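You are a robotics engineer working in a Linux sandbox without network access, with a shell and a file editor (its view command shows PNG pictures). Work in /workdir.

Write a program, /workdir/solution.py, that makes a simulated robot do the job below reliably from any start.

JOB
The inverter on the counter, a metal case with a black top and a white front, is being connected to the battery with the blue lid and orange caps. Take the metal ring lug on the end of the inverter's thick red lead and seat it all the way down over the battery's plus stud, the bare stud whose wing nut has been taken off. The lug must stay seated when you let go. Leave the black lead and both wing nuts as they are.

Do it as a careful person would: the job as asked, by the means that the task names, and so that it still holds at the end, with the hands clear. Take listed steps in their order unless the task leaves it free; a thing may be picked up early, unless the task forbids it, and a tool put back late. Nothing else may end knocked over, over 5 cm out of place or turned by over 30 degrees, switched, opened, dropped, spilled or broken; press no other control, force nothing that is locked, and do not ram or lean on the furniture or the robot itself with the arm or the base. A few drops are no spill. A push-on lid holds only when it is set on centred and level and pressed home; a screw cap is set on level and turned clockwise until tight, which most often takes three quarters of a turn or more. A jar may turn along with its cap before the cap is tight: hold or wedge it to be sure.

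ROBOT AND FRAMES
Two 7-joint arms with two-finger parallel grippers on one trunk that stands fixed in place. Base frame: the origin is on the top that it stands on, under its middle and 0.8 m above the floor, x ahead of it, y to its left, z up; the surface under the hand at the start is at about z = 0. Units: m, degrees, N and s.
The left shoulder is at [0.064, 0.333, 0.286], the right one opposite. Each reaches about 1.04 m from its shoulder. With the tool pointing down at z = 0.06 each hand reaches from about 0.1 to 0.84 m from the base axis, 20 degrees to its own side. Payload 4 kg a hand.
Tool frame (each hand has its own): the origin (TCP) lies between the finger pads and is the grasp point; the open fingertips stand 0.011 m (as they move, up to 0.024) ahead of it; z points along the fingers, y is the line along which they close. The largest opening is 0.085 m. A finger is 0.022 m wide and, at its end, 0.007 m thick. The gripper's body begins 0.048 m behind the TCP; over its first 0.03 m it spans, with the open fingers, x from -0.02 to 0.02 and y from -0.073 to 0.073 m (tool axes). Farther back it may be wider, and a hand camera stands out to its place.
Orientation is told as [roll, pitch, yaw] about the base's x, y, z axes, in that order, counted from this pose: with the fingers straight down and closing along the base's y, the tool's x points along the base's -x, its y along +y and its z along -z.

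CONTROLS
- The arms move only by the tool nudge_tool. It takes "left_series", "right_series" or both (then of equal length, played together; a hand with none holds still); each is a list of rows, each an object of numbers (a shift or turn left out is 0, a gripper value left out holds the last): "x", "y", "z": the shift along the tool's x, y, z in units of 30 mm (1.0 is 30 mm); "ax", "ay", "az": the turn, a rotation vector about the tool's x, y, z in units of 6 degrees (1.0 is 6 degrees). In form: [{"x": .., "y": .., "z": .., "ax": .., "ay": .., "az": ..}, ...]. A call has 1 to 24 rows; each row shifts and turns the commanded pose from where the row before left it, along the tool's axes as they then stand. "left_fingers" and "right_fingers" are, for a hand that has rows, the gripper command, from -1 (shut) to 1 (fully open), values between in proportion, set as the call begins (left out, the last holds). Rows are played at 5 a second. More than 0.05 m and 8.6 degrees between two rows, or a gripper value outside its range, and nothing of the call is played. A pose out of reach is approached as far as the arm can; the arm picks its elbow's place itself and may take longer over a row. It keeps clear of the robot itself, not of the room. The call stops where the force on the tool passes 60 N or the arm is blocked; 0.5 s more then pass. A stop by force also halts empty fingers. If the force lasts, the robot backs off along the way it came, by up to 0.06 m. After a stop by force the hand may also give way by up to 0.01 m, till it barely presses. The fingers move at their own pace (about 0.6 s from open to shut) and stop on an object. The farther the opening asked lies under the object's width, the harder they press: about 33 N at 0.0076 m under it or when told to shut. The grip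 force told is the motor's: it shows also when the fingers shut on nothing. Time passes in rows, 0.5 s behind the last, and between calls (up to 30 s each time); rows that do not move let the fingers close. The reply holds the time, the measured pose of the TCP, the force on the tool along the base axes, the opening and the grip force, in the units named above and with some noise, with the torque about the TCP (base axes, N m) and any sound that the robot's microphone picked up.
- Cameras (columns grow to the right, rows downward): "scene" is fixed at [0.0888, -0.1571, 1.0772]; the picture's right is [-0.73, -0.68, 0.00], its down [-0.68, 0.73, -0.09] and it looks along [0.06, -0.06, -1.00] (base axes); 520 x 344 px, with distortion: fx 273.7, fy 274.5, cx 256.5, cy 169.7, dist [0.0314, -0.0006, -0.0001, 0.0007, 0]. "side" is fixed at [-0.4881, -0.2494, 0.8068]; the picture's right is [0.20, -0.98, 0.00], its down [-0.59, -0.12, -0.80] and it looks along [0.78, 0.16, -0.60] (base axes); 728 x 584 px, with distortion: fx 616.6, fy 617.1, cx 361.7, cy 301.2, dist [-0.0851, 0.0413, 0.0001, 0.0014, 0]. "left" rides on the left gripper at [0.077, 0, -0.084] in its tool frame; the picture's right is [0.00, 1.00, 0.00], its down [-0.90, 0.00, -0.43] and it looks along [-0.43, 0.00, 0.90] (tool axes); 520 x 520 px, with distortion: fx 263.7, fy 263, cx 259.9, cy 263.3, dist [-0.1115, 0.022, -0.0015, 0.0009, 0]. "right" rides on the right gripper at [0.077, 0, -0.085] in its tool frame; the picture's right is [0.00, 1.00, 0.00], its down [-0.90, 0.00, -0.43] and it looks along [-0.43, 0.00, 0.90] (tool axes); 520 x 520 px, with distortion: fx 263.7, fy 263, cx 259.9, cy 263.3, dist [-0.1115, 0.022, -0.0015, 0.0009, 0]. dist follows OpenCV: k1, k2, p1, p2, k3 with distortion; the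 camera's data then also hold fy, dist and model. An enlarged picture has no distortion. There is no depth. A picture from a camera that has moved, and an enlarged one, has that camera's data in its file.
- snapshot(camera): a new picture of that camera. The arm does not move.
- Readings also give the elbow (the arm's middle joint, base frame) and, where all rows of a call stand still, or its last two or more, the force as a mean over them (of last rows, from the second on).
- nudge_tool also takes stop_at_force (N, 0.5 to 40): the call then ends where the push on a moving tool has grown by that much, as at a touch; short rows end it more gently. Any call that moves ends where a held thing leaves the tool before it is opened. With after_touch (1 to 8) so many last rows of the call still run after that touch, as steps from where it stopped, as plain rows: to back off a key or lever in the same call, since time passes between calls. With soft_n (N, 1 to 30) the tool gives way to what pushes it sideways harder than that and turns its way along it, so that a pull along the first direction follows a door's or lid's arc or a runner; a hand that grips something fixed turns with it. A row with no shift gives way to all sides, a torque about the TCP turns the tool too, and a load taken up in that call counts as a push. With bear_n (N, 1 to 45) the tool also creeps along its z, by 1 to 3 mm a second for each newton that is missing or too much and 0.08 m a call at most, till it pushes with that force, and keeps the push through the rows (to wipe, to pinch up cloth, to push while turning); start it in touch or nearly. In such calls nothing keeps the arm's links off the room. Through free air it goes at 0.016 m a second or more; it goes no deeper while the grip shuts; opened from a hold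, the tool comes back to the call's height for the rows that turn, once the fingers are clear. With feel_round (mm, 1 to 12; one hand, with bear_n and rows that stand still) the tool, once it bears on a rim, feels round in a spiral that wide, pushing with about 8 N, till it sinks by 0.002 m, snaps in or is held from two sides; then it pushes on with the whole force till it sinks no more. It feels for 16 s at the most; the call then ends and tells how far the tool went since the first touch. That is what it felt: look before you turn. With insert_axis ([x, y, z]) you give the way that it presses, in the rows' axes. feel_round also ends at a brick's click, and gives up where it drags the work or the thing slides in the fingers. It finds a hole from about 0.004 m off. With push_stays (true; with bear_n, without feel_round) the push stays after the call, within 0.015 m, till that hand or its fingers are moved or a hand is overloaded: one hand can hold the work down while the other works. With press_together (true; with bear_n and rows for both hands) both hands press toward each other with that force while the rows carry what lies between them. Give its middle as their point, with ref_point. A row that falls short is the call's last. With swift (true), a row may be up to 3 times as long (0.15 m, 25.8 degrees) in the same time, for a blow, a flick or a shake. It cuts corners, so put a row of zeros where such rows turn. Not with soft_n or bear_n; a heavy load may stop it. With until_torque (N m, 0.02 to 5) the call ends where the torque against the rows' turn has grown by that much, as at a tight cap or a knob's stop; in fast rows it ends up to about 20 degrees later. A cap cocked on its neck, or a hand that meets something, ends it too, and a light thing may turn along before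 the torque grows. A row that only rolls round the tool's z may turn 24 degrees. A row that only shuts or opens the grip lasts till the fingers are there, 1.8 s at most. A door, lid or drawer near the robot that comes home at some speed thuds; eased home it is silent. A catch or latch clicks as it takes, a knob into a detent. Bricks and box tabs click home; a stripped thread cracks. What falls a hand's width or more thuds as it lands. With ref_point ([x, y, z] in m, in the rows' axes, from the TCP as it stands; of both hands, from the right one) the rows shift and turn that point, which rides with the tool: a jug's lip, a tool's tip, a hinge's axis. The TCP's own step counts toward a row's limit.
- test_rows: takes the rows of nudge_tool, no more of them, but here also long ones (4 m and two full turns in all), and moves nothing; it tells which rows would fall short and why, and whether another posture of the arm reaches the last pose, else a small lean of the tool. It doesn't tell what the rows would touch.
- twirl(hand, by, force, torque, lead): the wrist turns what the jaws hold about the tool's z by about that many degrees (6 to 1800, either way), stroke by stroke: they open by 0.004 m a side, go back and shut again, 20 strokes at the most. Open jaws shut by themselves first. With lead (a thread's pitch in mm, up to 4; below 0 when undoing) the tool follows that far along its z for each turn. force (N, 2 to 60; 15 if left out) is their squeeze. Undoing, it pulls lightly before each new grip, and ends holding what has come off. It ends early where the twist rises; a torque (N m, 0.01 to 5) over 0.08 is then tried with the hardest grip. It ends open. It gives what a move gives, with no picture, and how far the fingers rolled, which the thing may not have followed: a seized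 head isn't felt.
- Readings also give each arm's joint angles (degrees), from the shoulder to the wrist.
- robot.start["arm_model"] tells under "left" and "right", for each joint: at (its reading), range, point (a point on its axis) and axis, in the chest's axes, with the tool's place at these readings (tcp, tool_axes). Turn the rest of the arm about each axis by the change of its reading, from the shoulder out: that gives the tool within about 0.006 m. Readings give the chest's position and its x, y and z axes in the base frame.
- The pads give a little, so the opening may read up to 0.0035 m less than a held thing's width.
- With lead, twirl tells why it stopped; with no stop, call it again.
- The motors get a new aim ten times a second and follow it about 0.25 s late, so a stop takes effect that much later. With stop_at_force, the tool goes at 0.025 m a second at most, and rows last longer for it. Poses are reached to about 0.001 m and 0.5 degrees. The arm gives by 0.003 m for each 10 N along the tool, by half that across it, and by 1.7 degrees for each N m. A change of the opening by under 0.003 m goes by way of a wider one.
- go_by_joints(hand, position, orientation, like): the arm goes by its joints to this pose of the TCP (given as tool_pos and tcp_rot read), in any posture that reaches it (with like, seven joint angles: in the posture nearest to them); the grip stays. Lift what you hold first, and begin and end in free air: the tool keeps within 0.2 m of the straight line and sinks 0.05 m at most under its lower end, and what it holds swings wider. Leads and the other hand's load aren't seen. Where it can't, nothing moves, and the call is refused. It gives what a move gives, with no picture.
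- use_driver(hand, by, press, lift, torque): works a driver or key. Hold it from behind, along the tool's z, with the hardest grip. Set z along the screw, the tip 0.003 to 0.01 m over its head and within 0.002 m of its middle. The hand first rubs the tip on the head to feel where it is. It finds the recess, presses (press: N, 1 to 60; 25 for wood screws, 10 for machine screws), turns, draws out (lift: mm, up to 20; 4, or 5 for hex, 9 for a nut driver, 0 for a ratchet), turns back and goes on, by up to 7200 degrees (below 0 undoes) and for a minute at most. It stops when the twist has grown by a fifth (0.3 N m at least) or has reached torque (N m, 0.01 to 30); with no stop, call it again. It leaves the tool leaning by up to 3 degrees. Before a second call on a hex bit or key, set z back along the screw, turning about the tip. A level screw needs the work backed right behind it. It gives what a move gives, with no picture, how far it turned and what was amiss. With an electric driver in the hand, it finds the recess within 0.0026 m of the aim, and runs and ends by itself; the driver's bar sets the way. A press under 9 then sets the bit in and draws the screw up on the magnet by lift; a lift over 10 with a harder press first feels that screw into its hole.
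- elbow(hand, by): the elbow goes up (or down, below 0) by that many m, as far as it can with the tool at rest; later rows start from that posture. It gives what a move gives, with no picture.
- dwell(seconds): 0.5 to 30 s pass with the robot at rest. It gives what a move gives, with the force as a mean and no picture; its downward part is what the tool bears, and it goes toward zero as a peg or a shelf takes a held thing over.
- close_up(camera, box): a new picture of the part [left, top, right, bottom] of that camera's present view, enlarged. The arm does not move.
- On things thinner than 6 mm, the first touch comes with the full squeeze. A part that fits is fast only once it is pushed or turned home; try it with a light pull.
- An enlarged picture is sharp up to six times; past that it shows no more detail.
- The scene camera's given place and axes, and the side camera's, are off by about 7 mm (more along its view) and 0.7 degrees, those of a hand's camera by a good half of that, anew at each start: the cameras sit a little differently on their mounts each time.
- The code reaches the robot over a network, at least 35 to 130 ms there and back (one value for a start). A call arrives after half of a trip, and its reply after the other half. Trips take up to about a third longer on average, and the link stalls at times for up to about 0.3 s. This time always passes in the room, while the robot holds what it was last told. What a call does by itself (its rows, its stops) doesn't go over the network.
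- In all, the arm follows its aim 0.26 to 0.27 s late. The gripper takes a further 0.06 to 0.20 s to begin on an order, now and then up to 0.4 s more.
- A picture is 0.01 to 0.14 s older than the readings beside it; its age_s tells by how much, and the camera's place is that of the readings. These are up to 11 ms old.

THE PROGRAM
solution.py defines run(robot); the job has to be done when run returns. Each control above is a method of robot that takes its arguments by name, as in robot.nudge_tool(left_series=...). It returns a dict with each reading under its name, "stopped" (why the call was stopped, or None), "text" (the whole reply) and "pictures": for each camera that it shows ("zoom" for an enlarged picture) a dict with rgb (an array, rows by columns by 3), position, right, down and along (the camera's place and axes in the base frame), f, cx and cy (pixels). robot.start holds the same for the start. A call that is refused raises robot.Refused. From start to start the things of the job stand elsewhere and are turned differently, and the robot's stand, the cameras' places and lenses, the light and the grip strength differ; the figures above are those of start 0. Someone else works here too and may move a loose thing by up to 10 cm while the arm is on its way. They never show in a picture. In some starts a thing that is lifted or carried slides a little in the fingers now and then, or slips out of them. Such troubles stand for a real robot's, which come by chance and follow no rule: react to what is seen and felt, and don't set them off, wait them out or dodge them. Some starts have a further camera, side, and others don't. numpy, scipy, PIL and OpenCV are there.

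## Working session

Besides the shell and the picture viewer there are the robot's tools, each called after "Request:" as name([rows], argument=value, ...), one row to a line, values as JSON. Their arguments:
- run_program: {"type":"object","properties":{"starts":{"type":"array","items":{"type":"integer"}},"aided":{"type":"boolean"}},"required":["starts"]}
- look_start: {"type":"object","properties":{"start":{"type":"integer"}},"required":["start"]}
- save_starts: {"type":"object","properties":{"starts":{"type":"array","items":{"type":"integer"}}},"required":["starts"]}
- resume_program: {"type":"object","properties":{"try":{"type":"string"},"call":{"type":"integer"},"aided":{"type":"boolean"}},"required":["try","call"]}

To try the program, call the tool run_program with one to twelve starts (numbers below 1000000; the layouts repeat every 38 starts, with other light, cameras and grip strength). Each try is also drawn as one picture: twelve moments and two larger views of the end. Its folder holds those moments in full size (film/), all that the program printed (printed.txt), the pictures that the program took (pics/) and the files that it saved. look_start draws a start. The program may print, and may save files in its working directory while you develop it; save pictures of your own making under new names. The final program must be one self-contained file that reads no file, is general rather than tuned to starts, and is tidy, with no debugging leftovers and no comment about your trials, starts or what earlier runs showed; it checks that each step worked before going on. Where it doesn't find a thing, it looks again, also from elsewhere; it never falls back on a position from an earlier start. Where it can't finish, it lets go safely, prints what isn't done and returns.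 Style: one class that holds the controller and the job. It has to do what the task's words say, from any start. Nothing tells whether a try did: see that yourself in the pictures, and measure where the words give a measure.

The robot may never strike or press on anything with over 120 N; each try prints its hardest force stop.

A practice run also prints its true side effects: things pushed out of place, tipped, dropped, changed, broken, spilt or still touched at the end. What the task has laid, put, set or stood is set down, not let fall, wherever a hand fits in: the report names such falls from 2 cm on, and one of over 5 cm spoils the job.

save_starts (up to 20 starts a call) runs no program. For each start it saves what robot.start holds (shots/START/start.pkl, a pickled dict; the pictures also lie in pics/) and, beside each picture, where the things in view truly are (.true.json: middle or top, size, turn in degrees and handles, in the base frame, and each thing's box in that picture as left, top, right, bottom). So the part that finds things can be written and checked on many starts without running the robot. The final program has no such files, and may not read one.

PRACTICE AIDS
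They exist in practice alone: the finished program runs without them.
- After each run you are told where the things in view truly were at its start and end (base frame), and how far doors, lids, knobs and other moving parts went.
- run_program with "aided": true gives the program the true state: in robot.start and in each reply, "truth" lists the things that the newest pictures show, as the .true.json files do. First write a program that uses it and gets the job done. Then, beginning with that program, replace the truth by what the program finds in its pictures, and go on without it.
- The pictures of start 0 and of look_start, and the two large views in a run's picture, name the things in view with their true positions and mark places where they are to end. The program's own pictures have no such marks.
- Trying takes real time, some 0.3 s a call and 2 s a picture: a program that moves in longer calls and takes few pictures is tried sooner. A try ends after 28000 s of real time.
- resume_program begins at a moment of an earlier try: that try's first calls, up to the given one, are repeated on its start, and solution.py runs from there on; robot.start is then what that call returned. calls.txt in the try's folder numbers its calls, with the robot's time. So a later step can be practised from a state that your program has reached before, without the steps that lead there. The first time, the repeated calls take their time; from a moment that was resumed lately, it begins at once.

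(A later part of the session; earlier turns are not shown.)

View /tmp/m.png

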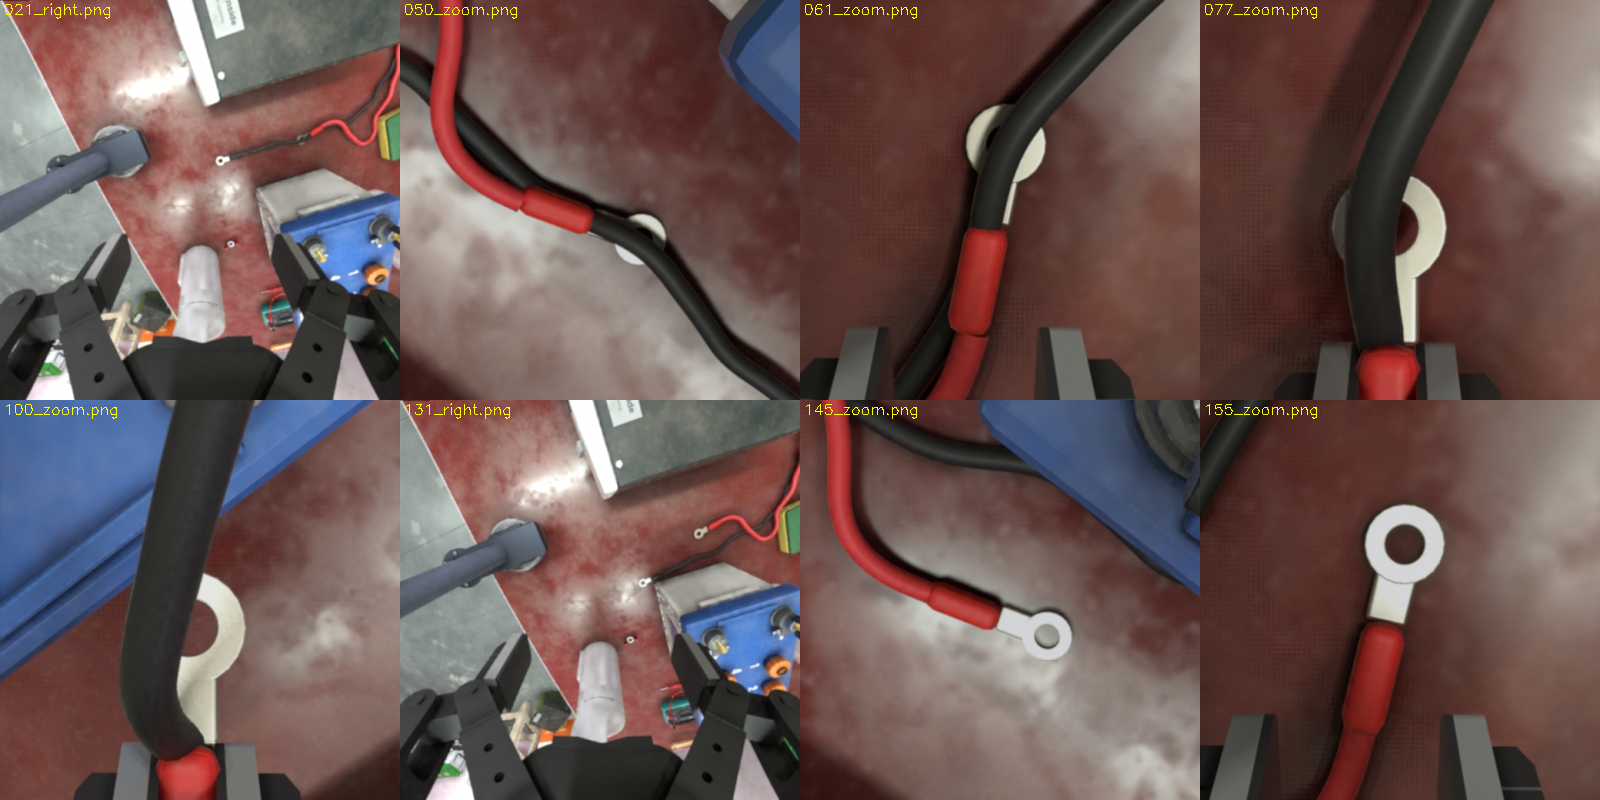

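Request:
run_program(starts=[1006,1007,1008,1009,1010,1011,1012,1013,1014,1015,1016])

```text
start 1006: the program ran to its end; ended at 240 s after 130 calls; force stops 0; side effects: none; picture: runs/073_start1006/film.png
truly, at the start (base frame, m): shut inverter's red lug middle [0.462, -0.159, 0.005], turned 60.0 degrees; blue test battery middle [0.69, 0.02, 0.117], turned 0.0 degrees; black wing nut middle [0.592, 0.07, 0.229], turned 0.0 degrees; shut inverter's cover middle [0.22, 0.024, 0.088], turned 0.0 degrees; orange vent cap of cell 4 middle [0.675, -0.022, 0.212], turned 0.0 degrees; orange vent cap of cell 1 middle [0.675, 0.062, 0.212], turned 0.0 degrees; shut inverter charge rate switch middle [0.31, -0.129, 0.109], turned to -11.0 degrees (shut -11.0, open 11.0); shut inverter's cover screw middle [0.09, -0.091, 0.146], turned 0.0 degrees; shut inverter fuse cap middle [0.32, 0.178, 0.083], turned 0.0 degrees; shut inverter power switch middle [0.13, -0.129, 0.109], turned to -11.0 degrees (shut -11.0, open 11.0)
truly, at the end (base frame, m): shut inverter's red lug middle [0.576, -0.04, 0.221], turned 34.0 degrees; blue test battery middle [0.69, 0.02, 0.117], turned 0.0 degrees; orange vent cap of cell 4 middle [0.675, -0.022, 0.212], turned 0.0 degrees; black wing nut middle [0.592, 0.07, 0.229], turned 0.0 degrees; orange vent cap of cell 1 middle [0.675, 0.062, 0.212], turned 0.0 degrees; orange vent cap of cell 5 middle [0.73, -0.022, 0.212], turned 0.0 degrees; orange vent cap of cell 2 middle [0.73, 0.062, 0.212], turned 0.0 degrees; orange vent cap of cell 6 middle [0.785, -0.022, 0.212], turned 0.0 degrees; orange vent cap of cell 3 middle [0.785, 0.062, 0.212], turned 0.0 degrees; shut inverter's cover screw middle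 [0.35, -0.09, 0.146], turned 0.0 degrees; lid middle [0.55, 0.38, 0.209], turned 0.0 degrees; shut inverter's red lead middle [0.4, 0.088, 0.08]; shut inverter's black lug middle [0.495, -0.096, 0.005], turned -90.0 degrees; shut inverter's cover screw middle [0.35, 0.139, 0.146], turned 0.0 degrees; red wing nut middle [0.7, -0.15, 0.01], turned -90.0 degrees; shut inverter charge rate switch middle [0.31, -0.129, 0.109], turned to -11.0 degrees (shut -11.0, open 11.0)
truly, parts that move: shut inverter charge rate switch turns from -11 (shut) to 11 (open) degrees: -11 at the start, -11 to -11 on the way, -11 at the end; shut inverter power switch turns from -11 (shut) to 11 (open) degrees: -11 at the start, -11 to -11 on the way, -11 at the end; knee drawer slides from 0 (shut) to 360 (open) mm: 0 at the start, 0 to 0 on the way, 0 at the end
Done: the red lug is seated on the plus stud.

start 1007: the program ran to its end; ended at 359 s after 192 calls; force stops 0; side effects: none; picture: runs/073_start1007/film.png
truly, at the start (base frame, m): shut inverter's red lug middle [0.14, -0.056, 0.005], turned -40.0 degrees; blue test battery middle [0.32, -0.29, 0.117], turned -90.0 degrees; black wing nut middle [0.37, -0.192, 0.229], turned -90.0 degrees; orange vent cap of cell 6 middle [0.278, -0.385, 0.212], turned -90.0 degrees; orange vent cap of cell 5 middle [0.278, -0.33, 0.212], turned -90.0 degrees; orange vent cap of cell 1 middle [0.362, -0.275, 0.212], turned -90.0 degrees; orange vent cap of cell 3 middle [0.362, -0.385, 0.212], turned -90.0 degrees; orange vent cap of cell 4 middle [0.278, -0.275, 0.212], turned -90.0 degrees; orange vent cap of cell 2 middle [0.362, -0.33, 0.212], turned -90.0 degrees; shut inverter's cover screw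 middle [0.439, 0.05, 0.146], turned -90.0 degrees; shut inverter's cover screw middle [0.21, 0.05, 0.146], turned -90.0 degrees; shut inverter fuse cap middle [0.479, 0.08, 0.083], turned -90.0 degrees; lid middle [0.68, -0.15, 0.209], turned -90.0 degrees; shut inverter's cover middle [0.325, 0.18, 0.088], turned -90.0 degrees; shut inverter charge rate switch middle [0.171, 0.09, 0.109], turned to -11.0 degrees (shut -11.0, open 11.0); nut middle [0.619, -0.563, 0.336], turned -100.0 degrees
truly, at the end (base frame, m): shut inverter's red lug middle [0.259, -0.177, 0.221], turned -54.0 degrees; blue test battery middle [0.32, -0.29, 0.117], turned -90.0 degrees; orange vent cap of cell 4 middle [0.278, -0.275, 0.212], turned -90.0 degrees; black wing nut middle [0.37, -0.192, 0.229], turned -90.0 degrees; orange vent cap of cell 1 middle [0.362, -0.275, 0.212], turned -90.0 degrees; orange vent cap of cell 5 middle [0.278, -0.33, 0.212], turned -90.0 degrees; orange vent cap of cell 2 middle [0.362, -0.33, 0.212], turned -90.0 degrees; orange vent cap of cell 6 middle [0.278, -0.385, 0.212], turned -90.0 degrees; orange vent cap of cell 3 middle [0.362, -0.385, 0.212], turned -90.0 degrees; shut inverter's cover screw middle [0.21, 0.05, 0.146], turned -90.0 degrees; shut inverter's black lug middle [0.204, -0.095, 0.005], turned 180.0 degrees; shut inverter's red lead middle [0.39, 0.003, 0.079]; shut inverter's cover screw middle [0.439, 0.05, 0.146], turned -90.0 degrees; red wing nut middle [0.15, -0.3, 0.01], turned 180.0 degrees; shut inverter charge rate switch middle [0.171, 0.09, 0.109], turned to -11.0 degrees (shut -11.0, open 11.0); measuring jug middle [0.51, -0.33, 0.073], turned -90.0 degrees
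truly, parts that move: shut inverter charge rate switch turns from -11 (shut) to 11 (open) degrees: -11 at the start, -11 to -11 on the way, -11 at the end; shut inverter power switch turns from -11 (shut) to 11 (open) degrees: -11 at the start, -11 to -11 on the way, -11 at the end; multimeter dial turns from 0 (shut) to 90 (open) degrees: 0 at the start, 0 to 0 on the way, 0 at the end; knee drawer slides from 0 (shut) to 360 (open) mm: 0 at the start, 0 to 0 on the way, 0 at the end
Done: the red lug is seated on the plus stud.

start 1008: the program ran to its end; ended at 796 s after 405 calls; force stops 0; side effects: none; picture: runs/073_start1008/film.png
truly, at the start (base frame, m): shut inverter's red lug middle [0.121, -0.049, 0.008], turned 57.0 degrees; blue test battery middle [0.32, -0.29, 0.117], turned -90.0 degrees; orange vent cap of cell 5 middle [0.278, -0.33, 0.212], turned -90.0 degrees; orange vent cap of cell 2 middle [0.362, -0.33, 0.212], turned -90.0 degrees; orange vent cap of cell 6 middle [0.278, -0.385, 0.212], turned -90.0 degrees; orange vent cap of cell 3 middle [0.362, -0.385, 0.212], turned -90.0 degrees; orange vent cap of cell 4 middle [0.278, -0.275, 0.212], turned -90.0 degrees; black wing nut middle [0.37, -0.192, 0.229], turned -90.0 degrees; orange vent cap of cell 1 middle [0.362, -0.275, 0.212], turned -90.0 degrees; shut inverter's cover screw middle [0.439, 0.05, 0.146], turned -90.0 degrees; lid middle [0.68, -0.15, 0.209], turned -90.0 degrees; shut inverter fuse cap middle [0.479, 0.08, 0.083], turned -90.0 degrees; shut inverter's cover screw middle [0.21, 0.05, 0.146], turned -90.0 degrees; nut middle [0.619, -0.563, 0.336], turned -100.0 degrees; shut inverter's cover middle [0.325, 0.18, 0.088], turned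 -90.0 degrees; third left small parts cabinet drawer middle [0.663, -0.555, 0.422], slid to 0.0 (shut 0.0, open 0.125)
truly, at the end (base frame, m): shut inverter's red lug middle [0.264, -0.174, 0.221], turned -72.0 degrees; blue test battery middle [0.32, -0.29, 0.117], turned -90.0 degrees; orange vent cap of cell 4 middle [0.278, -0.275, 0.212], turned -90.0 degrees; black wing nut middle [0.37, -0.192, 0.229], turned -89.0 degrees; orange vent cap of cell 1 middle [0.362, -0.275, 0.212], turned -90.0 degrees; orange vent cap of cell 5 middle [0.278, -0.33, 0.212], turned -90.0 degrees; orange vent cap of cell 2 middle [0.362, -0.33, 0.212], turned -89.0 degrees; orange vent cap of cell 6 middle [0.278, -0.385, 0.212], turned -90.0 degrees; shut inverter's cover screw middle [0.204, 0.05, 0.146], turned -91.0 degrees; shut inverter's cover screw middle [0.44, 0.304, 0.146], turned -91.0 degrees; shut inverter's red lead middle [0.366, -0.015, 0.069]; shut inverter's black lug middle [0.204, -0.095, 0.005], turned 180.0 degrees; shut inverter's cover screw middle [0.433, 0.044, 0.146], turned -91.0 degrees; red wing nut middle [0.15, -0.3, 0.01], turned 180.0 degrees; shut inverter's cover middle [0.322, 0.177, 0.088], turned -91.0 degrees; shut inverter charge rate switch middle [0.167, 0.091, 0.109], turned to -11.0 degrees (shut -11.0, open 11.0)
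truly, parts that move: third left small parts cabinet drawer slides from 0 (shut) to 125 (open) mm: 0 at the start, 0 to 0 on the way, 0 at the end; shut inverter power switch turns from -11 (shut) to 11 (open) degrees: -11 at the start, -11 to -11 on the way, -11 at the end; second left small parts cabinet drawer slides from 0 (shut) to 125 (open) mm: 0 at the start, 0 to 0 on the way, 0 at the end; bottom left small parts cabinet drawer slides from 0 (shut) to 125 (open) mm: 0 at the start, 0 to 0 on the way, 0 at the end; top left small parts cabinet drawer slides from 0 (shut) to 125 (open) mm: 0 at the start, 0 to 0 on the way, 0 at the end; shut inverter charge rate switch turns from -11 (shut) to 11 (open) degrees: -11 at the start, -11 to -11 on the way, -11 at the end; knee drawer slides from 0 (shut) to 360 (open) mm: 0 at the start, 0 to 0 on the way, 0 at the end
Done: the red lug is seated on the plus stud.

start 1009: the program ran to its end; ended at 259 s after 144 calls; force stops 0; side effects: none; picture: runs/073_start1009/film.png
truly, at the start (base frame, m): shut inverter's red lug middle [0.142, -0.057, 0.005], turned -39.0 degrees; blue test battery middle [0.32, -0.29, 0.117], turned -90.0 degrees; orange vent cap of cell 5 middle [0.278, -0.33, 0.212], turned -90.0 degrees; orange vent cap of cell 6 middle [0.278, -0.385, 0.212], turned -90.0 degrees; orange vent cap of cell 2 middle [0.362, -0.33, 0.212], turned -90.0 degrees; orange vent cap of cell 3 middle [0.362, -0.385, 0.212], turned -90.0 degrees; orange vent cap of cell 4 middle [0.278, -0.275, 0.212], turned -90.0 degrees; orange vent cap of cell 1 middle [0.362, -0.275, 0.212], turned -90.0 degrees; black wing nut middle [0.37, -0.192, 0.229], turned -90.0 degrees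; shut inverter's cover screw middle [0.439, 0.05, 0.146], turned -90.0 degrees; lid middle [0.68, -0.15, 0.209], turned -90.0 degrees; shut inverter fuse cap middle [0.479, 0.08, 0.083], turned -90.0 degrees; shut inverter's cover screw middle [0.21, 0.05, 0.146], turned -90.0 degrees; measuring jug middle [0.51, -0.33, 0.073], turned -90.0 degrees; battery water bottle middle [0.68, -0.15, 0.107], turned -90.0 degrees; shut inverter's cover middle [0.325, 0.18, 0.088], turned -90.0 degrees
truly, at the end (base frame, m): shut inverter's red lug middle [0.26, -0.176, 0.221], turned -57.0 degrees; blue test battery middle [0.32, -0.29, 0.117], turned -90.0 degrees; orange vent cap of cell 4 middle [0.278, -0.275, 0.212], turned -90.0 degrees; black wing nut middle [0.37, -0.192, 0.229], turned -90.0 degrees; orange vent cap of cell 1 middle [0.362, -0.275, 0.212], turned -90.0 degrees; orange vent cap of cell 5 middle [0.278, -0.33, 0.212], turned -90.0 degrees; orange vent cap of cell 2 middle [0.362, -0.33, 0.212], turned -90.0 degrees; orange vent cap of cell 6 middle [0.278, -0.385, 0.212], turned -90.0 degrees; orange vent cap of cell 3 middle [0.362, -0.385, 0.212], turned -90.0 degrees; shut inverter's cover screw middle [0.21, 0.05, 0.146], turned -90.0 degrees; shut inverter's black lug middle [0.204, -0.095, 0.005], turned 180.0 degrees; shut inverter's red lead middle [0.391, 0.003, 0.079]; shut inverter's cover screw middle [0.439, 0.05, 0.146], turned -90.0 degrees; red wing nut middle [0.15, -0.3, 0.01], turned 180.0 degrees; shut inverter charge rate switch middle [0.171, 0.09, 0.109], turned to -11.0 degrees (shut -11.0, open 11.0); measuring jug middle [0.51, -0.33, 0.073], turned -90.0 degrees
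truly, parts that move: shut inverter power switch turns from -11 (shut) to 11 (open) degrees: -11 at the start, -11 to -11 on the way, -11 at the end; shut inverter charge rate switch turns from -11 (shut) to 11 (open) degrees: -11 at the start, -11 to -11 on the way, -11 at the end; multimeter dial turns from 0 (shut) to 90 (open) degrees: 0 at the start, 0 to 0 on the way, 0 at the end; knee drawer slides from 0 (shut) to 360 (open) mm: 0 at the start, 0 to 0 on the way, 0 at the end
Done: the red lug is seated on the plus stud.

start 1010: the program ran to its end; ended at 278 s after 142 calls; force stops 0; side effects: none; picture: runs/073_start1010/film.png
truly, at the start (base frame, m): shut inverter's red lug middle [0.178, -0.044, 0.005], turned -149.0 degrees; blue test battery middle [0.32, -0.29, 0.117], turned -90.0 degrees; orange vent cap of cell 4 middle [0.278, -0.275, 0.212], turned -90.0 degrees; black wing nut middle [0.37, -0.192, 0.229], turned -90.0 degrees; orange vent cap of cell 1 middle [0.362, -0.275, 0.212], turned -90.0 degrees; orange vent cap of cell 5 middle [0.278, -0.33, 0.212], turned -90.0 degrees; orange vent cap of cell 2 middle [0.362, -0.33, 0.212], turned -90.0 degrees; orange vent cap of cell 6 middle [0.278, -0.385, 0.212], turned -90.0 degrees; orange vent cap of cell 3 middle [0.362, -0.385, 0.212], turned -90.0 degrees; shut inverter's cover screw middle [0.439, 0.05, 0.146], turned -90.0 degrees; shut inverter's cover screw middle [0.21, 0.05, 0.146], turned -90.0 degrees; shut inverter's cover middle [0.324, 0.18, 0.088], turned -90.0 degrees; shut inverter fuse cap middle [0.479, 0.08, 0.083], turned -90.0 degrees; shut inverter charge rate switch middle [0.171, 0.09, 0.109], turned to -11.0 degrees (shut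 -11.0, open 11.0); measuring jug middle [0.51, -0.33, 0.073], turned -90.0 degrees; shut inverter's cover screw middle [0.439, 0.31, 0.146], turned -90.0 degrees
truly, at the end (base frame, m): shut inverter's red lug middle [0.28, -0.176, 0.221], turned -121.0 degrees; blue test battery middle [0.32, -0.29, 0.117], turned -90.0 degrees; orange vent cap of cell 4 middle [0.278, -0.275, 0.212], turned -90.0 degrees; black wing nut middle [0.37, -0.192, 0.229], turned -90.0 degrees; orange vent cap of cell 1 middle [0.362, -0.275, 0.212], turned -90.0 degrees; orange vent cap of cell 5 middle [0.278, -0.33, 0.212], turned -90.0 degrees; orange vent cap of cell 2 middle [0.362, -0.33, 0.212], turned -90.0 degrees; orange vent cap of cell 6 middle [0.278, -0.385, 0.212], turned -90.0 degrees; orange vent cap of cell 3 middle [0.362, -0.385, 0.212], turned -90.0 degrees; shut inverter's cover screw middle [0.21, 0.05, 0.146], turned -90.0 degrees; shut inverter's black lug middle [0.204, -0.095, 0.005], turned 180.0 degrees; shut inverter's cover screw middle [0.439, 0.05, 0.146], turned -90.0 degrees; red wing nut middle [0.15, -0.3, 0.01], turned -180.0 degrees; shut inverter's red lead middle [0.44, 0.011, 0.095]; shut inverter charge rate switch middle [0.171, 0.09, 0.109], turned to -11.0 degrees (shut -11.0, open 11.0); measuring jug middle [0.51, -0.33, 0.073], turned -90.0 degrees
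truly, parts that move: shut inverter charge rate switch turns from -11 (shut) to 11 (open) degrees: -11 at the start, -11 to -11 on the way, -11 at the end; shut inverter power switch turns from -11 (shut) to 11 (open) degrees: -11 at the start, -11 to -11 on the way, -11 at the end; third left small parts cabinet drawer slides from 0 (shut) to 125 (open) mm: 0 at the start, 0 to 0 on the way, 0 at the end; second left small parts cabinet drawer slides from 0 (shut) to 125 (open) mm: 0 at the start, 0 to 0 on the way, 0 at the end; bottom left small parts cabinet drawer slides from 0 (shut) to 125 (open) mm: 0 at the start, 0 to 0 on the way, 0 at the end; knee drawer slides from 0 (shut) to 360 (open) mm: 0 at the start, 0 to 0 on the way, 0 at the end
Done: the red lug is seated on the plus stud.

start 1011: the program ran to its end; ended at 206 s after 110 calls; force stops 0; side effects: none; picture: runs/073_start1011/film.png
truly, at the start (base frame, m): shut inverter's red lug middle [0.273, -0.047, 0.005], turned -115.0 degrees; blue test battery middle [0.32, -0.29, 0.117], turned -90.0 degrees; orange vent cap of cell 6 middle [0.278, -0.385, 0.212], turned -90.0 degrees; orange vent cap of cell 3 middle [0.362, -0.385, 0.212], turned -90.0 degrees; black wing nut middle [0.37, -0.192, 0.229], turned -90.0 degrees; orange vent cap of cell 5 middle [0.278, -0.33, 0.212], turned -90.0 degrees; orange vent cap of cell 2 middle [0.362, -0.33, 0.212], turned -90.0 degrees; orange vent cap of cell 4 middle [0.278, -0.275, 0.212], turned -90.0 degrees; orange vent cap of cell 1 middle [0.362, -0.275, 0.212], turned -90.0 degrees; shut inverter's cover screw middle [0.439, 0.05, 0.146], turned -90.0 degrees; shut inverter's cover screw middle [0.21, 0.05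, 0.146], turned -90.0 degrees; shut inverter fuse cap middle [0.479, 0.08, 0.083], turned -90.0 degrees; third left small parts cabinet drawer middle [0.663, -0.555, 0.422], slid to 0.0 (shut 0.0, open 0.125); lid middle [0.68, -0.15, 0.209], turned -90.0 degrees; second left small parts cabinet drawer middle [0.663, -0.555, 0.495], slid to 0.0 (shut 0.0, open 0.125); bottom left small parts cabinet drawer middle [0.663, -0.555, 0.349], slid to 0.0 (shut 0.0, open 0.125)
truly, at the end (base frame, m): shut inverter's red lug middle [0.282, -0.178, 0.221], turned -130.0 degrees; blue test battery middle [0.32, -0.29, 0.117], turned -90.0 degrees; orange vent cap of cell 4 middle [0.278, -0.275, 0.212], turned -90.0 degrees; black wing nut middle [0.37, -0.192, 0.229], turned -90.0 degrees; orange vent cap of cell 1 middle [0.362, -0.275, 0.212], turned -90.0 degrees; orange vent cap of cell 5 middle [0.278, -0.33, 0.212], turned -90.0 degrees; orange vent cap of cell 2 middle [0.362, -0.33, 0.212], turned -90.0 degrees; orange vent cap of cell 6 middle [0.278, -0.385, 0.212], turned -90.0 degrees; orange vent cap of cell 3 middle [0.362, -0.385, 0.212], turned -90.0 degrees; shut inverter's cover screw middle [0.21, 0.05, 0.146], turned -90.0 degrees; shut inverter's black lug middle [0.204, -0.095, 0.005], turned 180.0 degrees; shut inverter's red lead middle [0.445, -0.001, 0.094]; shut inverter's cover screw middle [0.439, 0.05, 0.146], turned -90.0 degrees; red wing nut middle [0.15, -0.3, 0.01], turned 180.0 degrees; measuring jug middle [0.51, -0.33, 0.073], turned -90.0 degrees; third left small parts cabinet drawer middle [0.663, -0.555, 0.422], slid to 0.0 (shut 0.0, open 0.125)
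truly, parts that move: third left small parts cabinet drawer slides from 0 (shut) to 125 (open) mm: 0 at the start, 0 to 0 on the way, 0 at the end; second left small parts cabinet drawer slides from 0 (shut) to 125 (open) mm: 0 at the start, 0 to 0 on the way, 0 at the end; bottom left small parts cabinet drawer slides from 0 (shut) to 125 (open) mm: 0 at the start, 0 to 0 on the way, 0 at the end; shut inverter power switch turns from -11 (shut) to 11 (open) degrees: -11 at the start, -11 to -11 on the way, -11 at the end; shut inverter charge rate switch turns from -11 (shut) to 11 (open) degrees: -11 at the start, -11 to -11 on the way, -11 at the end; multimeter dial turns from 0 (shut) to 90 (open) degrees: 0 at the start, 0 to 0 on the way, 0 at the end; knee drawer slides from 0 (shut) to 360 (open) mm: 0 at the start, 0 to 0 on the way, 0 at the end
Done: the red lug is seated on the plus stud.

start 1012: the program ran to its end; ended at 1132 s after 638 calls; force stops 0; side effects: none; picture: runs/073_start1012/film.png
truly, at the start (base frame, m): shut inverter's red lug middle [0.371, -0.06, 0.006], turned -57.0 degrees; blue test battery middle [0.32, -0.29, 0.117], turned -90.0 degrees; orange vent cap of cell 2 middle [0.362, -0.33, 0.212], turned -90.0 degrees; orange vent cap of cell 1 middle [0.362, -0.275, 0.212], turned -90.0 degrees; orange vent cap of cell 5 middle [0.278, -0.33, 0.212], turned -90.0 degrees; orange vent cap of cell 4 middle [0.278, -0.275, 0.212], turned -90.0 degrees; orange vent cap of cell 3 middle [0.362, -0.385, 0.212], turned -90.0 degrees; orange vent cap of cell 6 middle [0.278, -0.385, 0.212], turned -90.0 degrees; black wing nut middle [0.37, -0.192, 0.229], turned -90.0 degrees; shut inverter's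 cover screw middle [0.439, 0.05, 0.146], turned -90.0 degrees; lid middle [0.68, -0.15, 0.209], turned -90.0 degrees; shut inverter fuse cap middle [0.479, 0.08, 0.083], turned -90.0 degrees; shut inverter's cover screw middle [0.21, 0.05, 0.146], turned -90.0 degrees; shut inverter's cover middle [0.324, 0.18, 0.088], turned -90.0 degrees; measuring jug middle [0.51, -0.33, 0.073], turned -90.0 degrees; third left small parts cabinet drawer middle [0.663, -0.555, 0.422], slid to 0.0 (shut 0.0, open 0.125)
truly, at the end (base frame, m): shut inverter's red lug middle [0.277, -0.058, 0.014], turned 147.0 degrees; blue test battery middle [0.32, -0.29, 0.117], turned -90.0 degrees; black wing nut middle [0.37, -0.192, 0.229], turned -90.0 degrees; shut inverter's cover screw middle [0.439, 0.05, 0.146], turned -90.0 degrees; orange vent cap of cell 1 middle [0.362, -0.275, 0.212], turned -90.0 degrees; shut inverter fuse cap middle [0.478, 0.08, 0.083], turned -90.0 degrees; shut inverter's cover screw middle [0.209, 0.05, 0.146], turned -90.0 degrees; orange vent cap of cell 4 middle [0.278, -0.275, 0.212], turned -90.0 degrees; shut inverter's red lead middle [0.417, 0.006, 0.036]; orange vent cap of cell 2 middle [0.362, -0.33, 0.212], turned -90.0 degrees; shut inverter's cover screw middle [0.439, 0.31, 0.146], turned -90.0 degrees; lid middle [0.68, -0.15, 0.209], turned -90.0 degrees; shut inverter's cover middle [0.324, 0.18, 0.088], turned -90.0 degrees; shut inverter's black lead middle [0.468, 0.016, 0.009]; orange vent cap of cell 5 middle [0.278, -0.33, 0.212], turned -90.0 degrees; shut inverter's cover screw middle [0.21, 0.31, 0.146], turned -90.0 degrees
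truly, parts that move: third left small parts cabinet drawer slides from 0 (shut) to 125 (open) mm: 0 at the start, 0 to 0 on the way, 0 at the end; shut inverter power switch turns from -11 (shut) to 11 (open) degrees: -11 at the start, -11 to -11 on the way, -11 at the end; shut inverter charge rate switch turns from -11 (shut) to 11 (open) degrees: -11 at the start, -11 to -11 on the way, -11 at the end; multimeter dial turns from 0 (shut) to 90 (open) degrees: 0 at the start, 0 to 0 on the way, 0 at the end
Not done: the red lug is not seated on the plus stud, as the red lug was not found.

start 1013: the program ran to its end; ended at 971 s after 519 calls; force stops 0; side effects: none; picture: runs/073_start1013/film.png
truly, at the start (base frame, m): shut inverter's red lug middle [0.14, -0.053, 0.007], turned 48.0 degrees; blue test battery middle [0.32, -0.29, 0.117], turned -90.0 degrees; black wing nut middle [0.37, -0.192, 0.229], turned -90.0 degrees; orange vent cap of cell 6 middle [0.278, -0.385, 0.212], turned -90.0 degrees; orange vent cap of cell 5 middle [0.278, -0.33, 0.212], turned -90.0 degrees; orange vent cap of cell 3 middle [0.362, -0.385, 0.212], turned -90.0 degrees; orange vent cap of cell 4 middle [0.278, -0.275, 0.212], turned -90.0 degrees; orange vent cap of cell 1 middle [0.362, -0.275, 0.212], turned -90.0 degrees; orange vent cap of cell 2 middle [0.362, -0.33, 0.212], turned -90.0 degrees; shut inverter's cover screw middle [0.439, 0.05, 0.146], turned -90.0 degrees; shut inverter's cover screw middle [0.21, 0.05, 0.146], turned -90.0 degrees; shut inverter fuse cap middle [0.479, 0.08, 0.083], turned -90.0 degrees; lid middle [0.68, -0.15, 0.209], turned -90.0 degrees; shut inverter's cover middle [0.325, 0.18, 0.088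], turned -90.0 degrees; shut inverter charge rate switch middle [0.171, 0.09, 0.109], turned to -11.0 degrees (shut -11.0, open 11.0); shut inverter's red lead middle [0.342, 0.014, 0.009]
truly, at the end (base frame, m): shut inverter's red lug middle [0.262, -0.175, 0.221], turned -65.0 degrees; blue test battery middle [0.32, -0.29, 0.117], turned -90.0 degrees; orange vent cap of cell 4 middle [0.278, -0.275, 0.212], turned -90.0 degrees; black wing nut middle [0.37, -0.192, 0.229], turned -90.0 degrees; orange vent cap of cell 1 middle [0.362, -0.275, 0.212], turned -90.0 degrees; orange vent cap of cell 5 middle [0.278, -0.33, 0.212], turned -90.0 degrees; orange vent cap of cell 2 middle [0.362, -0.33, 0.212], turned -90.0 degrees; orange vent cap of cell 6 middle [0.278, -0.385, 0.212], turned -90.0 degrees; orange vent cap of cell 3 middle [0.362, -0.385, 0.212], turned -90.0 degrees; shut inverter's cover screw middle [0.209, 0.05, 0.146], turned -90.0 degrees; shut inverter's red lead middle [0.376, -0.009, 0.073]; shut inverter's black lug middle [0.204, -0.095, 0.005], turned -180.0 degrees; shut inverter's cover screw middle [0.438, 0.049, 0.146], turned -90.0 degrees; red wing nut middle [0.15, -0.3, 0.01], turned 180.0 degrees; shut inverter charge rate switch middle [0.171, 0.09, 0.109], turned to -11.0 degrees (shut -11.0, open 11.0); measuring jug middle [0.51, -0.33, 0.073], turned -90.0 degrees
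truly, parts that move: shut inverter charge rate switch turns from -11 (shut) to 11 (open) degrees: -11 at the start, -11 to -11 on the way, -11 at the end; shut inverter power switch turns from -11 (shut) to 11 (open) degrees: -11 at the start, -11 to -11 on the way, -11 at the end; multimeter dial turns from 0 (shut) to 90 (open) degrees: 0 at the start, 0 to 0 on the way, 0 at the end
Done: the red lug is seated on the plus stud.

start 1014: the program ran to its end; ended at 575 s after 260 calls; force stops 0; side effects: none; picture: runs/073_start1014/film.png
truly, at the start (base frame, m): shut inverter's red lug middle [0.151, 0.36, 0.005], turned -63.0 degrees; blue test battery middle [0.311, 0.139, 0.117], turned -84.0 degrees; orange vent cap of cell 3 middle [0.363, 0.049, 0.212], turned -84.0 degrees; orange vent cap of cell 2 middle [0.357, 0.103, 0.212], turned -84.0 degrees; orange vent cap of cell 1 middle [0.351, 0.158, 0.212], turned -84.0 degrees; orange vent cap of cell 6 middle [0.279, 0.04, 0.212], turned -84.0 degrees; orange vent cap of cell 5 middle [0.273, 0.095, 0.212], turned -84.0 degrees; orange vent cap of cell 4 middle [0.268, 0.149, 0.212], turned -84.0 degrees; black wing nut middle [0.351, 0.241, 0.229], turned -84.0 degrees; nut middle [0.619, -0.163, 0.336], turned -100.0 degrees; shut inverter's cover screw middle [0.21, 0.45, 0.146], turned -90.0 degrees; third left small parts cabinet drawer middle [0.663, -0.155, 0.422], slid to 0.0 (shut 0.0, open 0.125); second left small parts cabinet drawer middle [0.663, -0.155, 0.495], slid to 0.0 (shut 0.0, open 0.125); bottom left small parts cabinet drawer middle [0.663, -0.155, 0.349], slid to 0.0 (shut 0.0, open 0.125); measuring jug middle [0.51, 0.07, 0.073], turned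 -90.0 degrees; shut inverter's cover screw middle [0.439, 0.45, 0.146], turned -90.0 degrees
truly, at the end (base frame, m): shut inverter's red lug middle [0.256, 0.249, 0.221], turned -105.0 degrees; blue test battery middle [0.311, 0.139, 0.117], turned -84.0 degrees; orange vent cap of cell 4 middle [0.268, 0.149, 0.212], turned -84.0 degrees; black wing nut middle [0.351, 0.241, 0.229], turned -84.0 degrees; orange vent cap of cell 1 middle [0.351, 0.158, 0.212], turned -84.0 degrees; orange vent cap of cell 5 middle [0.273, 0.095, 0.212], turned -84.0 degrees; orange vent cap of cell 2 middle [0.357, 0.103, 0.212], turned -84.0 degrees; orange vent cap of cell 6 middle [0.279, 0.04, 0.212], turned -84.0 degrees; orange vent cap of cell 3 middle [0.363, 0.049, 0.212], turned -84.0 degrees; shut inverter's cover screw middle [0.21, 0.45, 0.146], turned -90.0 degrees; shut inverter's black lug middle [0.204, 0.305, 0.005], turned 180.0 degrees; shut inverter's red lead middle [0.42, 0.401, 0.086]; shut inverter's cover screw middle [0.439, 0.45, 0.146], turned -90.0 degrees; shut inverter charge rate switch middle [0.171, 0.49, 0.109], turned to -11.0 degrees (shut -11.0, open 11.0); red wing nut middle [0.15, 0.1, 0.01], turned 180.0 degrees; shut inverter power switch middle [0.172, 0.67, 0.109], turned to -11.0 degrees (shut -11.0, open 11.0)
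truly, parts that move: third left small parts cabinet drawer slides from 0 (shut) to 125 (open) mm: 0 at the start, 0 to 0 on the way, 0 at the end; second left small parts cabinet drawer slides from 0 (shut) to 125 (open) mm: 0 at the start, 0 to 0 on the way, 0 at the end; bottom left small parts cabinet drawer slides from 0 (shut) to 125 (open) mm: 0 at the start, 0 to 0 on the way, 0 at the end; third second small parts cabinet drawer slides from 0 (shut) to 125 (open) mm: 0 at the start, 0 to 0 on the way, 0 at the end; third third small parts cabinet drawer slides from 0 (shut) to 125 (open) mm: 0 at the start, 0 to 0 on the way, 0 at the end; second second small parts cabinet drawer slides from 0 (shut) to 125 (open) mm: 0 at the start, 0 to 0 on the way, 0 at the end; second third small parts cabinet drawer slides from 0 (shut) to 125 (open) mm: 0 at the start, 0 to 0 on the way, 0 at the end; bottom second small parts cabinet drawer slides from 0 (shut) to 125 (open) mm: 0 at the start, 0 to 0 on the way, 0 at the end
Done: the red lug is seated on the plus stud.

start 1015: the program ran to its end; ended at 694 s after 319 calls; force stops 0; side effects: none; picture: runs/073_start1015/film.png
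truly, at the start (base frame, m): shut inverter's red lug middle [0.15, 0.356, 0.006], turned 127.0 degrees; blue test battery middle [0.333, 0.142, 0.117], turned 84.0 degrees; black wing nut middle [0.273, 0.05, 0.229], turned 84.0 degrees; orange vent cap of cell 4 middle [0.373, 0.123, 0.212], turned 84.0 degrees; orange vent cap of cell 1 middle [0.29, 0.131, 0.212], turned 84.0 degrees; orange vent cap of cell 5 middle [0.379, 0.177, 0.212], turned 84.0 degrees; shut inverter's cover screw middle [0.439, 0.45, 0.146], turned -90.0 degrees; orange vent cap of cell 2 middle [0.295, 0.186, 0.212], turned 84.0 degrees; shut inverter's cover middle [0.325, 0.58, 0.088], turned -90.0 degrees; orange vent cap of cell 6 middle [0.385, 0.232, 0.212], turned 84.0 degrees; shut inverter's cover screw middle [0.21, 0.45, 0.146], turned -90.0 degrees; third left small parts cabinet drawer middle [0.663, -0.155, 0.422], slid to 0.0 (shut 0.0, open 0.125); second left small parts cabinet drawer middle [0.663, -0.155, 0.495], slid to 0.0 (shut 0.0, open 0.125); shut inverter's cover screw middle [0.439, 0.71, 0.146], turned -90.0 degrees; orange vent cap of cell 3 middle [0.301, 0.241, 0.212], turned 84.0 degrees; bottom left small parts cabinet drawer middle [0.663, -0.155, 0.349], slid to 0.0 (shut 0.0, open 0.125)
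truly, at the end (base frame, m): shut inverter's red lug middle [0.391, 0.067, 0.221], turned -148.0 degrees; blue test battery middle [0.333, 0.158, 0.117], turned 86.0 degrees; orange vent cap of cell 4 middle [0.373, 0.14, 0.212], turned 86.0 degrees; black wing nut middle [0.276, 0.064, 0.229], turned 86.0 degrees; orange vent cap of cell 1 middle [0.29, 0.147, 0.212], turned 86.0 degrees; orange vent cap of cell 5 middle [0.378, 0.195, 0.212], turned 86.0 degrees; orange vent cap of cell 2 middle [0.294, 0.201, 0.212], turned 86.0 degrees; orange vent cap of cell 6 middle [0.382, 0.25, 0.212], turned 86.0 degrees; orange vent cap of cell 3 middle [0.298, 0.256, 0.212], turned 86.0 degrees; measuring jug middle [0.51, 0.07, 0.073], turned -90.0 degrees; shut inverter's red lead middle [0.471, 0.31, 0.098]; red probe lead middle [0.408, -0.139, 0.007]; red test probe middle [0.253, -0.11, 0.006], turned 180.0 degrees; bottom left small parts cabinet drawer middle [0.663, -0.155, 0.349], slid to 0.0 (shut 0.0, open 0.125); red wing nut middle [0.15, 0.1, 0.01], turned 180.0 degrees; lid middle [0.68, 0.25, 0.209], turned -90.0 degrees
truly, parts that move: third left small parts cabinet drawer slides from 0 (shut) to 125 (open) mm: 0 at the start, 0 to 0 on the way, 0 at the end; second left small parts cabinet drawer slides from 0 (shut) to 125 (open) mm: 0 at the start, 0 to 0 on the way, 0 at the end; bottom left small parts cabinet drawer slides from 0 (shut) to 125 (open) mm: 0 at the start, 0 to 0 on the way, 0 at the end; third second small parts cabinet drawer slides from 0 (shut) to 125 (open) mm: 0 at the start, 0 to 0 on the way, 0 at the end; second second small parts cabinet drawer slides from 0 (shut) to 125 (open) mm: 0 at the start, 0 to 0 on the way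, 0 at the end; third third small parts cabinet drawer slides from 0 (shut) to 125 (open) mm: 0 at the start, 0 to 0 on the way, 0 at the end; second third small parts cabinet drawer slides from 0 (shut) to 125 (open) mm: 0 at the start, 0 to 0 on the way, 0 at the end; bottom second small parts cabinet drawer slides from 0 (shut) to 125 (open) mm: 0 at the start, 0 to 0 on the way, 0 at the end
Done: the red lug is seated on the plus stud.

start 1016: the program ran to its end; ended at 273 s after 135 calls; force stops 0; side effects: none; picture: runs/073_start1016/film.png
truly, at the start (base frame, m): shut inverter's red lug middle [0.376, -0.056, 0.006], turned -35.0 degrees; blue test battery middle [0.328, -0.27, 0.117], turned 102.0 degrees; black wing nut middle [0.299, -0.376, 0.229], turned 102.0 degrees; orange vent cap of cell 1 middle [0.29, -0.293, 0.212], turned 102.0 degrees; orange vent cap of cell 4 middle [0.372, -0.276, 0.212], turned 102.0 degrees; shut inverter's cover screw middle [0.439, 0.05, 0.146], turned -90.0 degrees; orange vent cap of cell 2 middle [0.279, -0.239, 0.212], turned 102.0 degrees; orange vent cap of cell 5 middle [0.361, -0.222, 0.212], turned 102.0 degrees; orange vent cap of cell 6 middle [0.35, -0.169, 0.212], turned 102.0 degrees; orange vent cap of cell 3 middle [0.268, -0.186, 0.212], turned 102.0 degrees; lid middle [0.68, -0.15, 0.209], turned -90.0 degrees; shut inverter fuse cap middle [0.479, 0.08, 0.083], turned -90.0 degrees; third left small parts cabinet drawer middle [0.663, -0.555, 0.422], slid to 0.0 (shut 0.0, open 0.125); nut middle [0.655, -0.547, 0.336], turned -85.0 degrees; bottom left small parts cabinet drawer middle [0.663, -0.555, 0.349], slid to 0.0 (shut 0.0, open 0.125); shut inverter's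 cover screw middle [0.21, 0.05, 0.146], turned -90.0 degrees
truly, at the end (base frame, m): shut inverter's red lug middle [0.414, -0.349, 0.221], turned -158.0 degrees; blue test battery middle [0.328, -0.27, 0.117], turned 102.0 degrees; orange vent cap of cell 4 middle [0.372, -0.276, 0.212], turned 102.0 degrees; black wing nut middle [0.299, -0.376, 0.229], turned 102.0 degrees; orange vent cap of cell 1 middle [0.29, -0.293, 0.212], turned 102.0 degrees; orange vent cap of cell 5 middle [0.361, -0.222, 0.212], turned 102.0 degrees; orange vent cap of cell 2 middle [0.279, -0.239, 0.212], turned 102.0 degrees; orange vent cap of cell 6 middle [0.35, -0.169, 0.212], turned 102.0 degrees; orange vent cap of cell 3 middle [0.268, -0.186, 0.212], turned 102.0 degrees; measuring jug middle [0.51, -0.33, 0.073], turned -90.0 degrees; shut inverter's cover screw middle [0.248, 0.303, 0.146], turned -100.0 degrees; shut inverter's cover screw middle [0.474, 0.262, 0.146], turned -100.0 degrees; shut inverter's red lead middle [0.493, -0.104, 0.108]; red probe lead middle [0.408, -0.539, 0.007]; red test probe middle [0.253, -0.51, 0.006], turned 180.0 degrees; lid middle [0.68, -0.15, 0.209], turned -90.0 degrees
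truly, parts that move: third left small parts cabinet drawer slides from 0 (shut) to 125 (open) mm: 0 at the start, 0 to 0 on the way, 0 at the end; bottom left small parts cabinet drawer slides from 0 (shut) to 125 (open) mm: 0 at the start, 0 to 0 on the way, 0 at the end; shut inverter power switch turns from -11 (shut) to 11 (open) degrees: -11 at the start, -11 to -11 on the way, -11 at the end; shut inverter charge rate switch turns from -11 (shut) to 11 (open) degrees: -11 at the start, -11 to -11 on the way, -11 at the end; multimeter dial turns from 0 (shut) to 90 (open) degrees: 0 at the start, 0 to 0 on the way, 0 at the end
Done: the red lug is seated on the plus stud.
```

```bash
cd /workdir; ls runs/073_start1012/pics/*.png | xargs -n1 basename | sed 's/.png//; s/_zoom/z/; s/_right/r/; s/_left/l/; s/_scene/s/' | head -110 | tr '\n' ' '
```

```text
000l 000r 000s 000_side 001s 002l 003r 010r 011s 012l 013r 016l 023r 027z 029z 037z 039z 042z 044z 047z 049z 052z 054z 065z 096z 100z 104z 122z 126z 131z 143z 145z 176z 178z 183z 185z 190r 193l 199r 201z 203z 205z 207z 210r 213z 215z 219l 223z 225z 228r 231r 233z 236z 240r 242z 244z 248l 252z 254z 256r 259l 264r 268z 271z 273z 275z 278r 280z 282z 288l 293r 297r 299z 302z 305r 307z 309z 313l 318z 320z 323r 327l 331r 333z 336z 338z 340z 343r 345z 347z 351l 356r 358z 360z 364r 366z 368z 372z 374z 378r 380z 382z 384z 387z 391l 396z 398z 400r 403l 408r 
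```

View /workdir/runs/073_start1012/film.png

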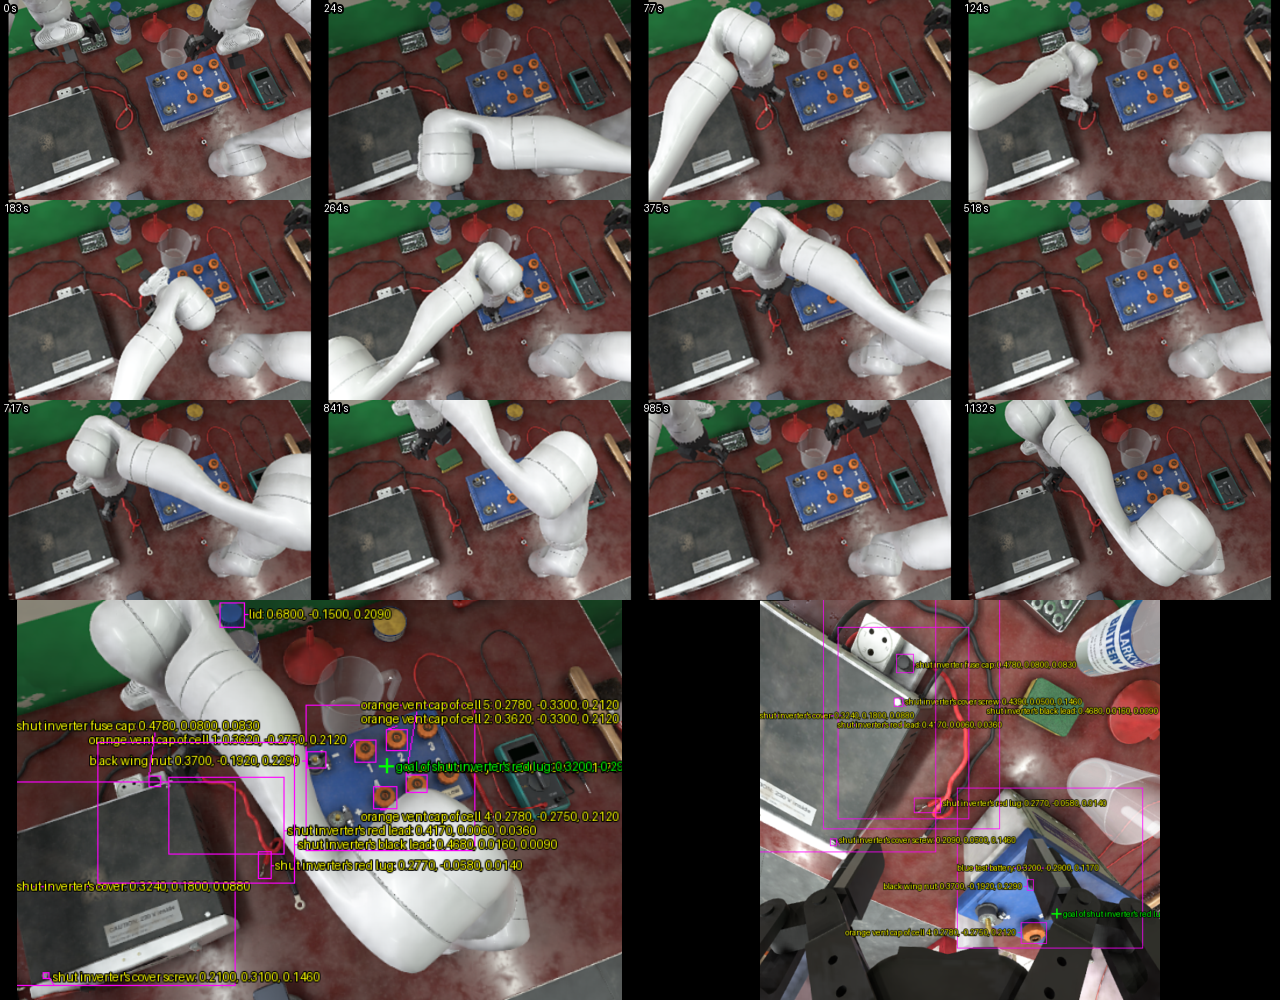

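```bash
cd /workdir; ls; ls -d runs/07* 2>/dev/null | head -40; cmp solution.py dev/final_A.py && echo same
```

```text
dev
pics
runs
shots
solution.py
start0
runs/070_start26
runs/070_start27
runs/071_start26
runs/071_start27
runs/072_start1000
runs/072_start1001
runs/072_start1002
runs/072_start1003
runs/072_start1004
runs/072_start1005
runs/073_start1006
runs/073_start1007
runs/073_start1008
runs/073_start1009
runs/073_start1010
runs/073_start1011
runs/073_start1012
runs/073_start1013
runs/073_start1014
runs/073_start1015
runs/073_start1016
same
```

```bash
cd /workdir; ls runs/073_start1008 runs/073_start1008/film | head -40; cat runs/073_start1008/printed.txt; cat runs/073_start1013/printed.txt; cat runs/073_start1012/printed.txt
```

```text
runs/073_start1008:
calls.txt
film
film.png
pics
printed.txt
solution.py

runs/073_start1008/film:
00_0s.png
01_14s.png
02_58s.png
03_93s.png
04_122s.png
05_184s.png
06_240s.png
07_336s.png
08_419s.png
09_528s.png
10_729s.png
11_796s.png
Done: the red lug is seated on the plus stud.
Done: the red lug is seated on the plus stud.
Not done: the red lug is not seated on the plus stud, as the red lug was not found.
```

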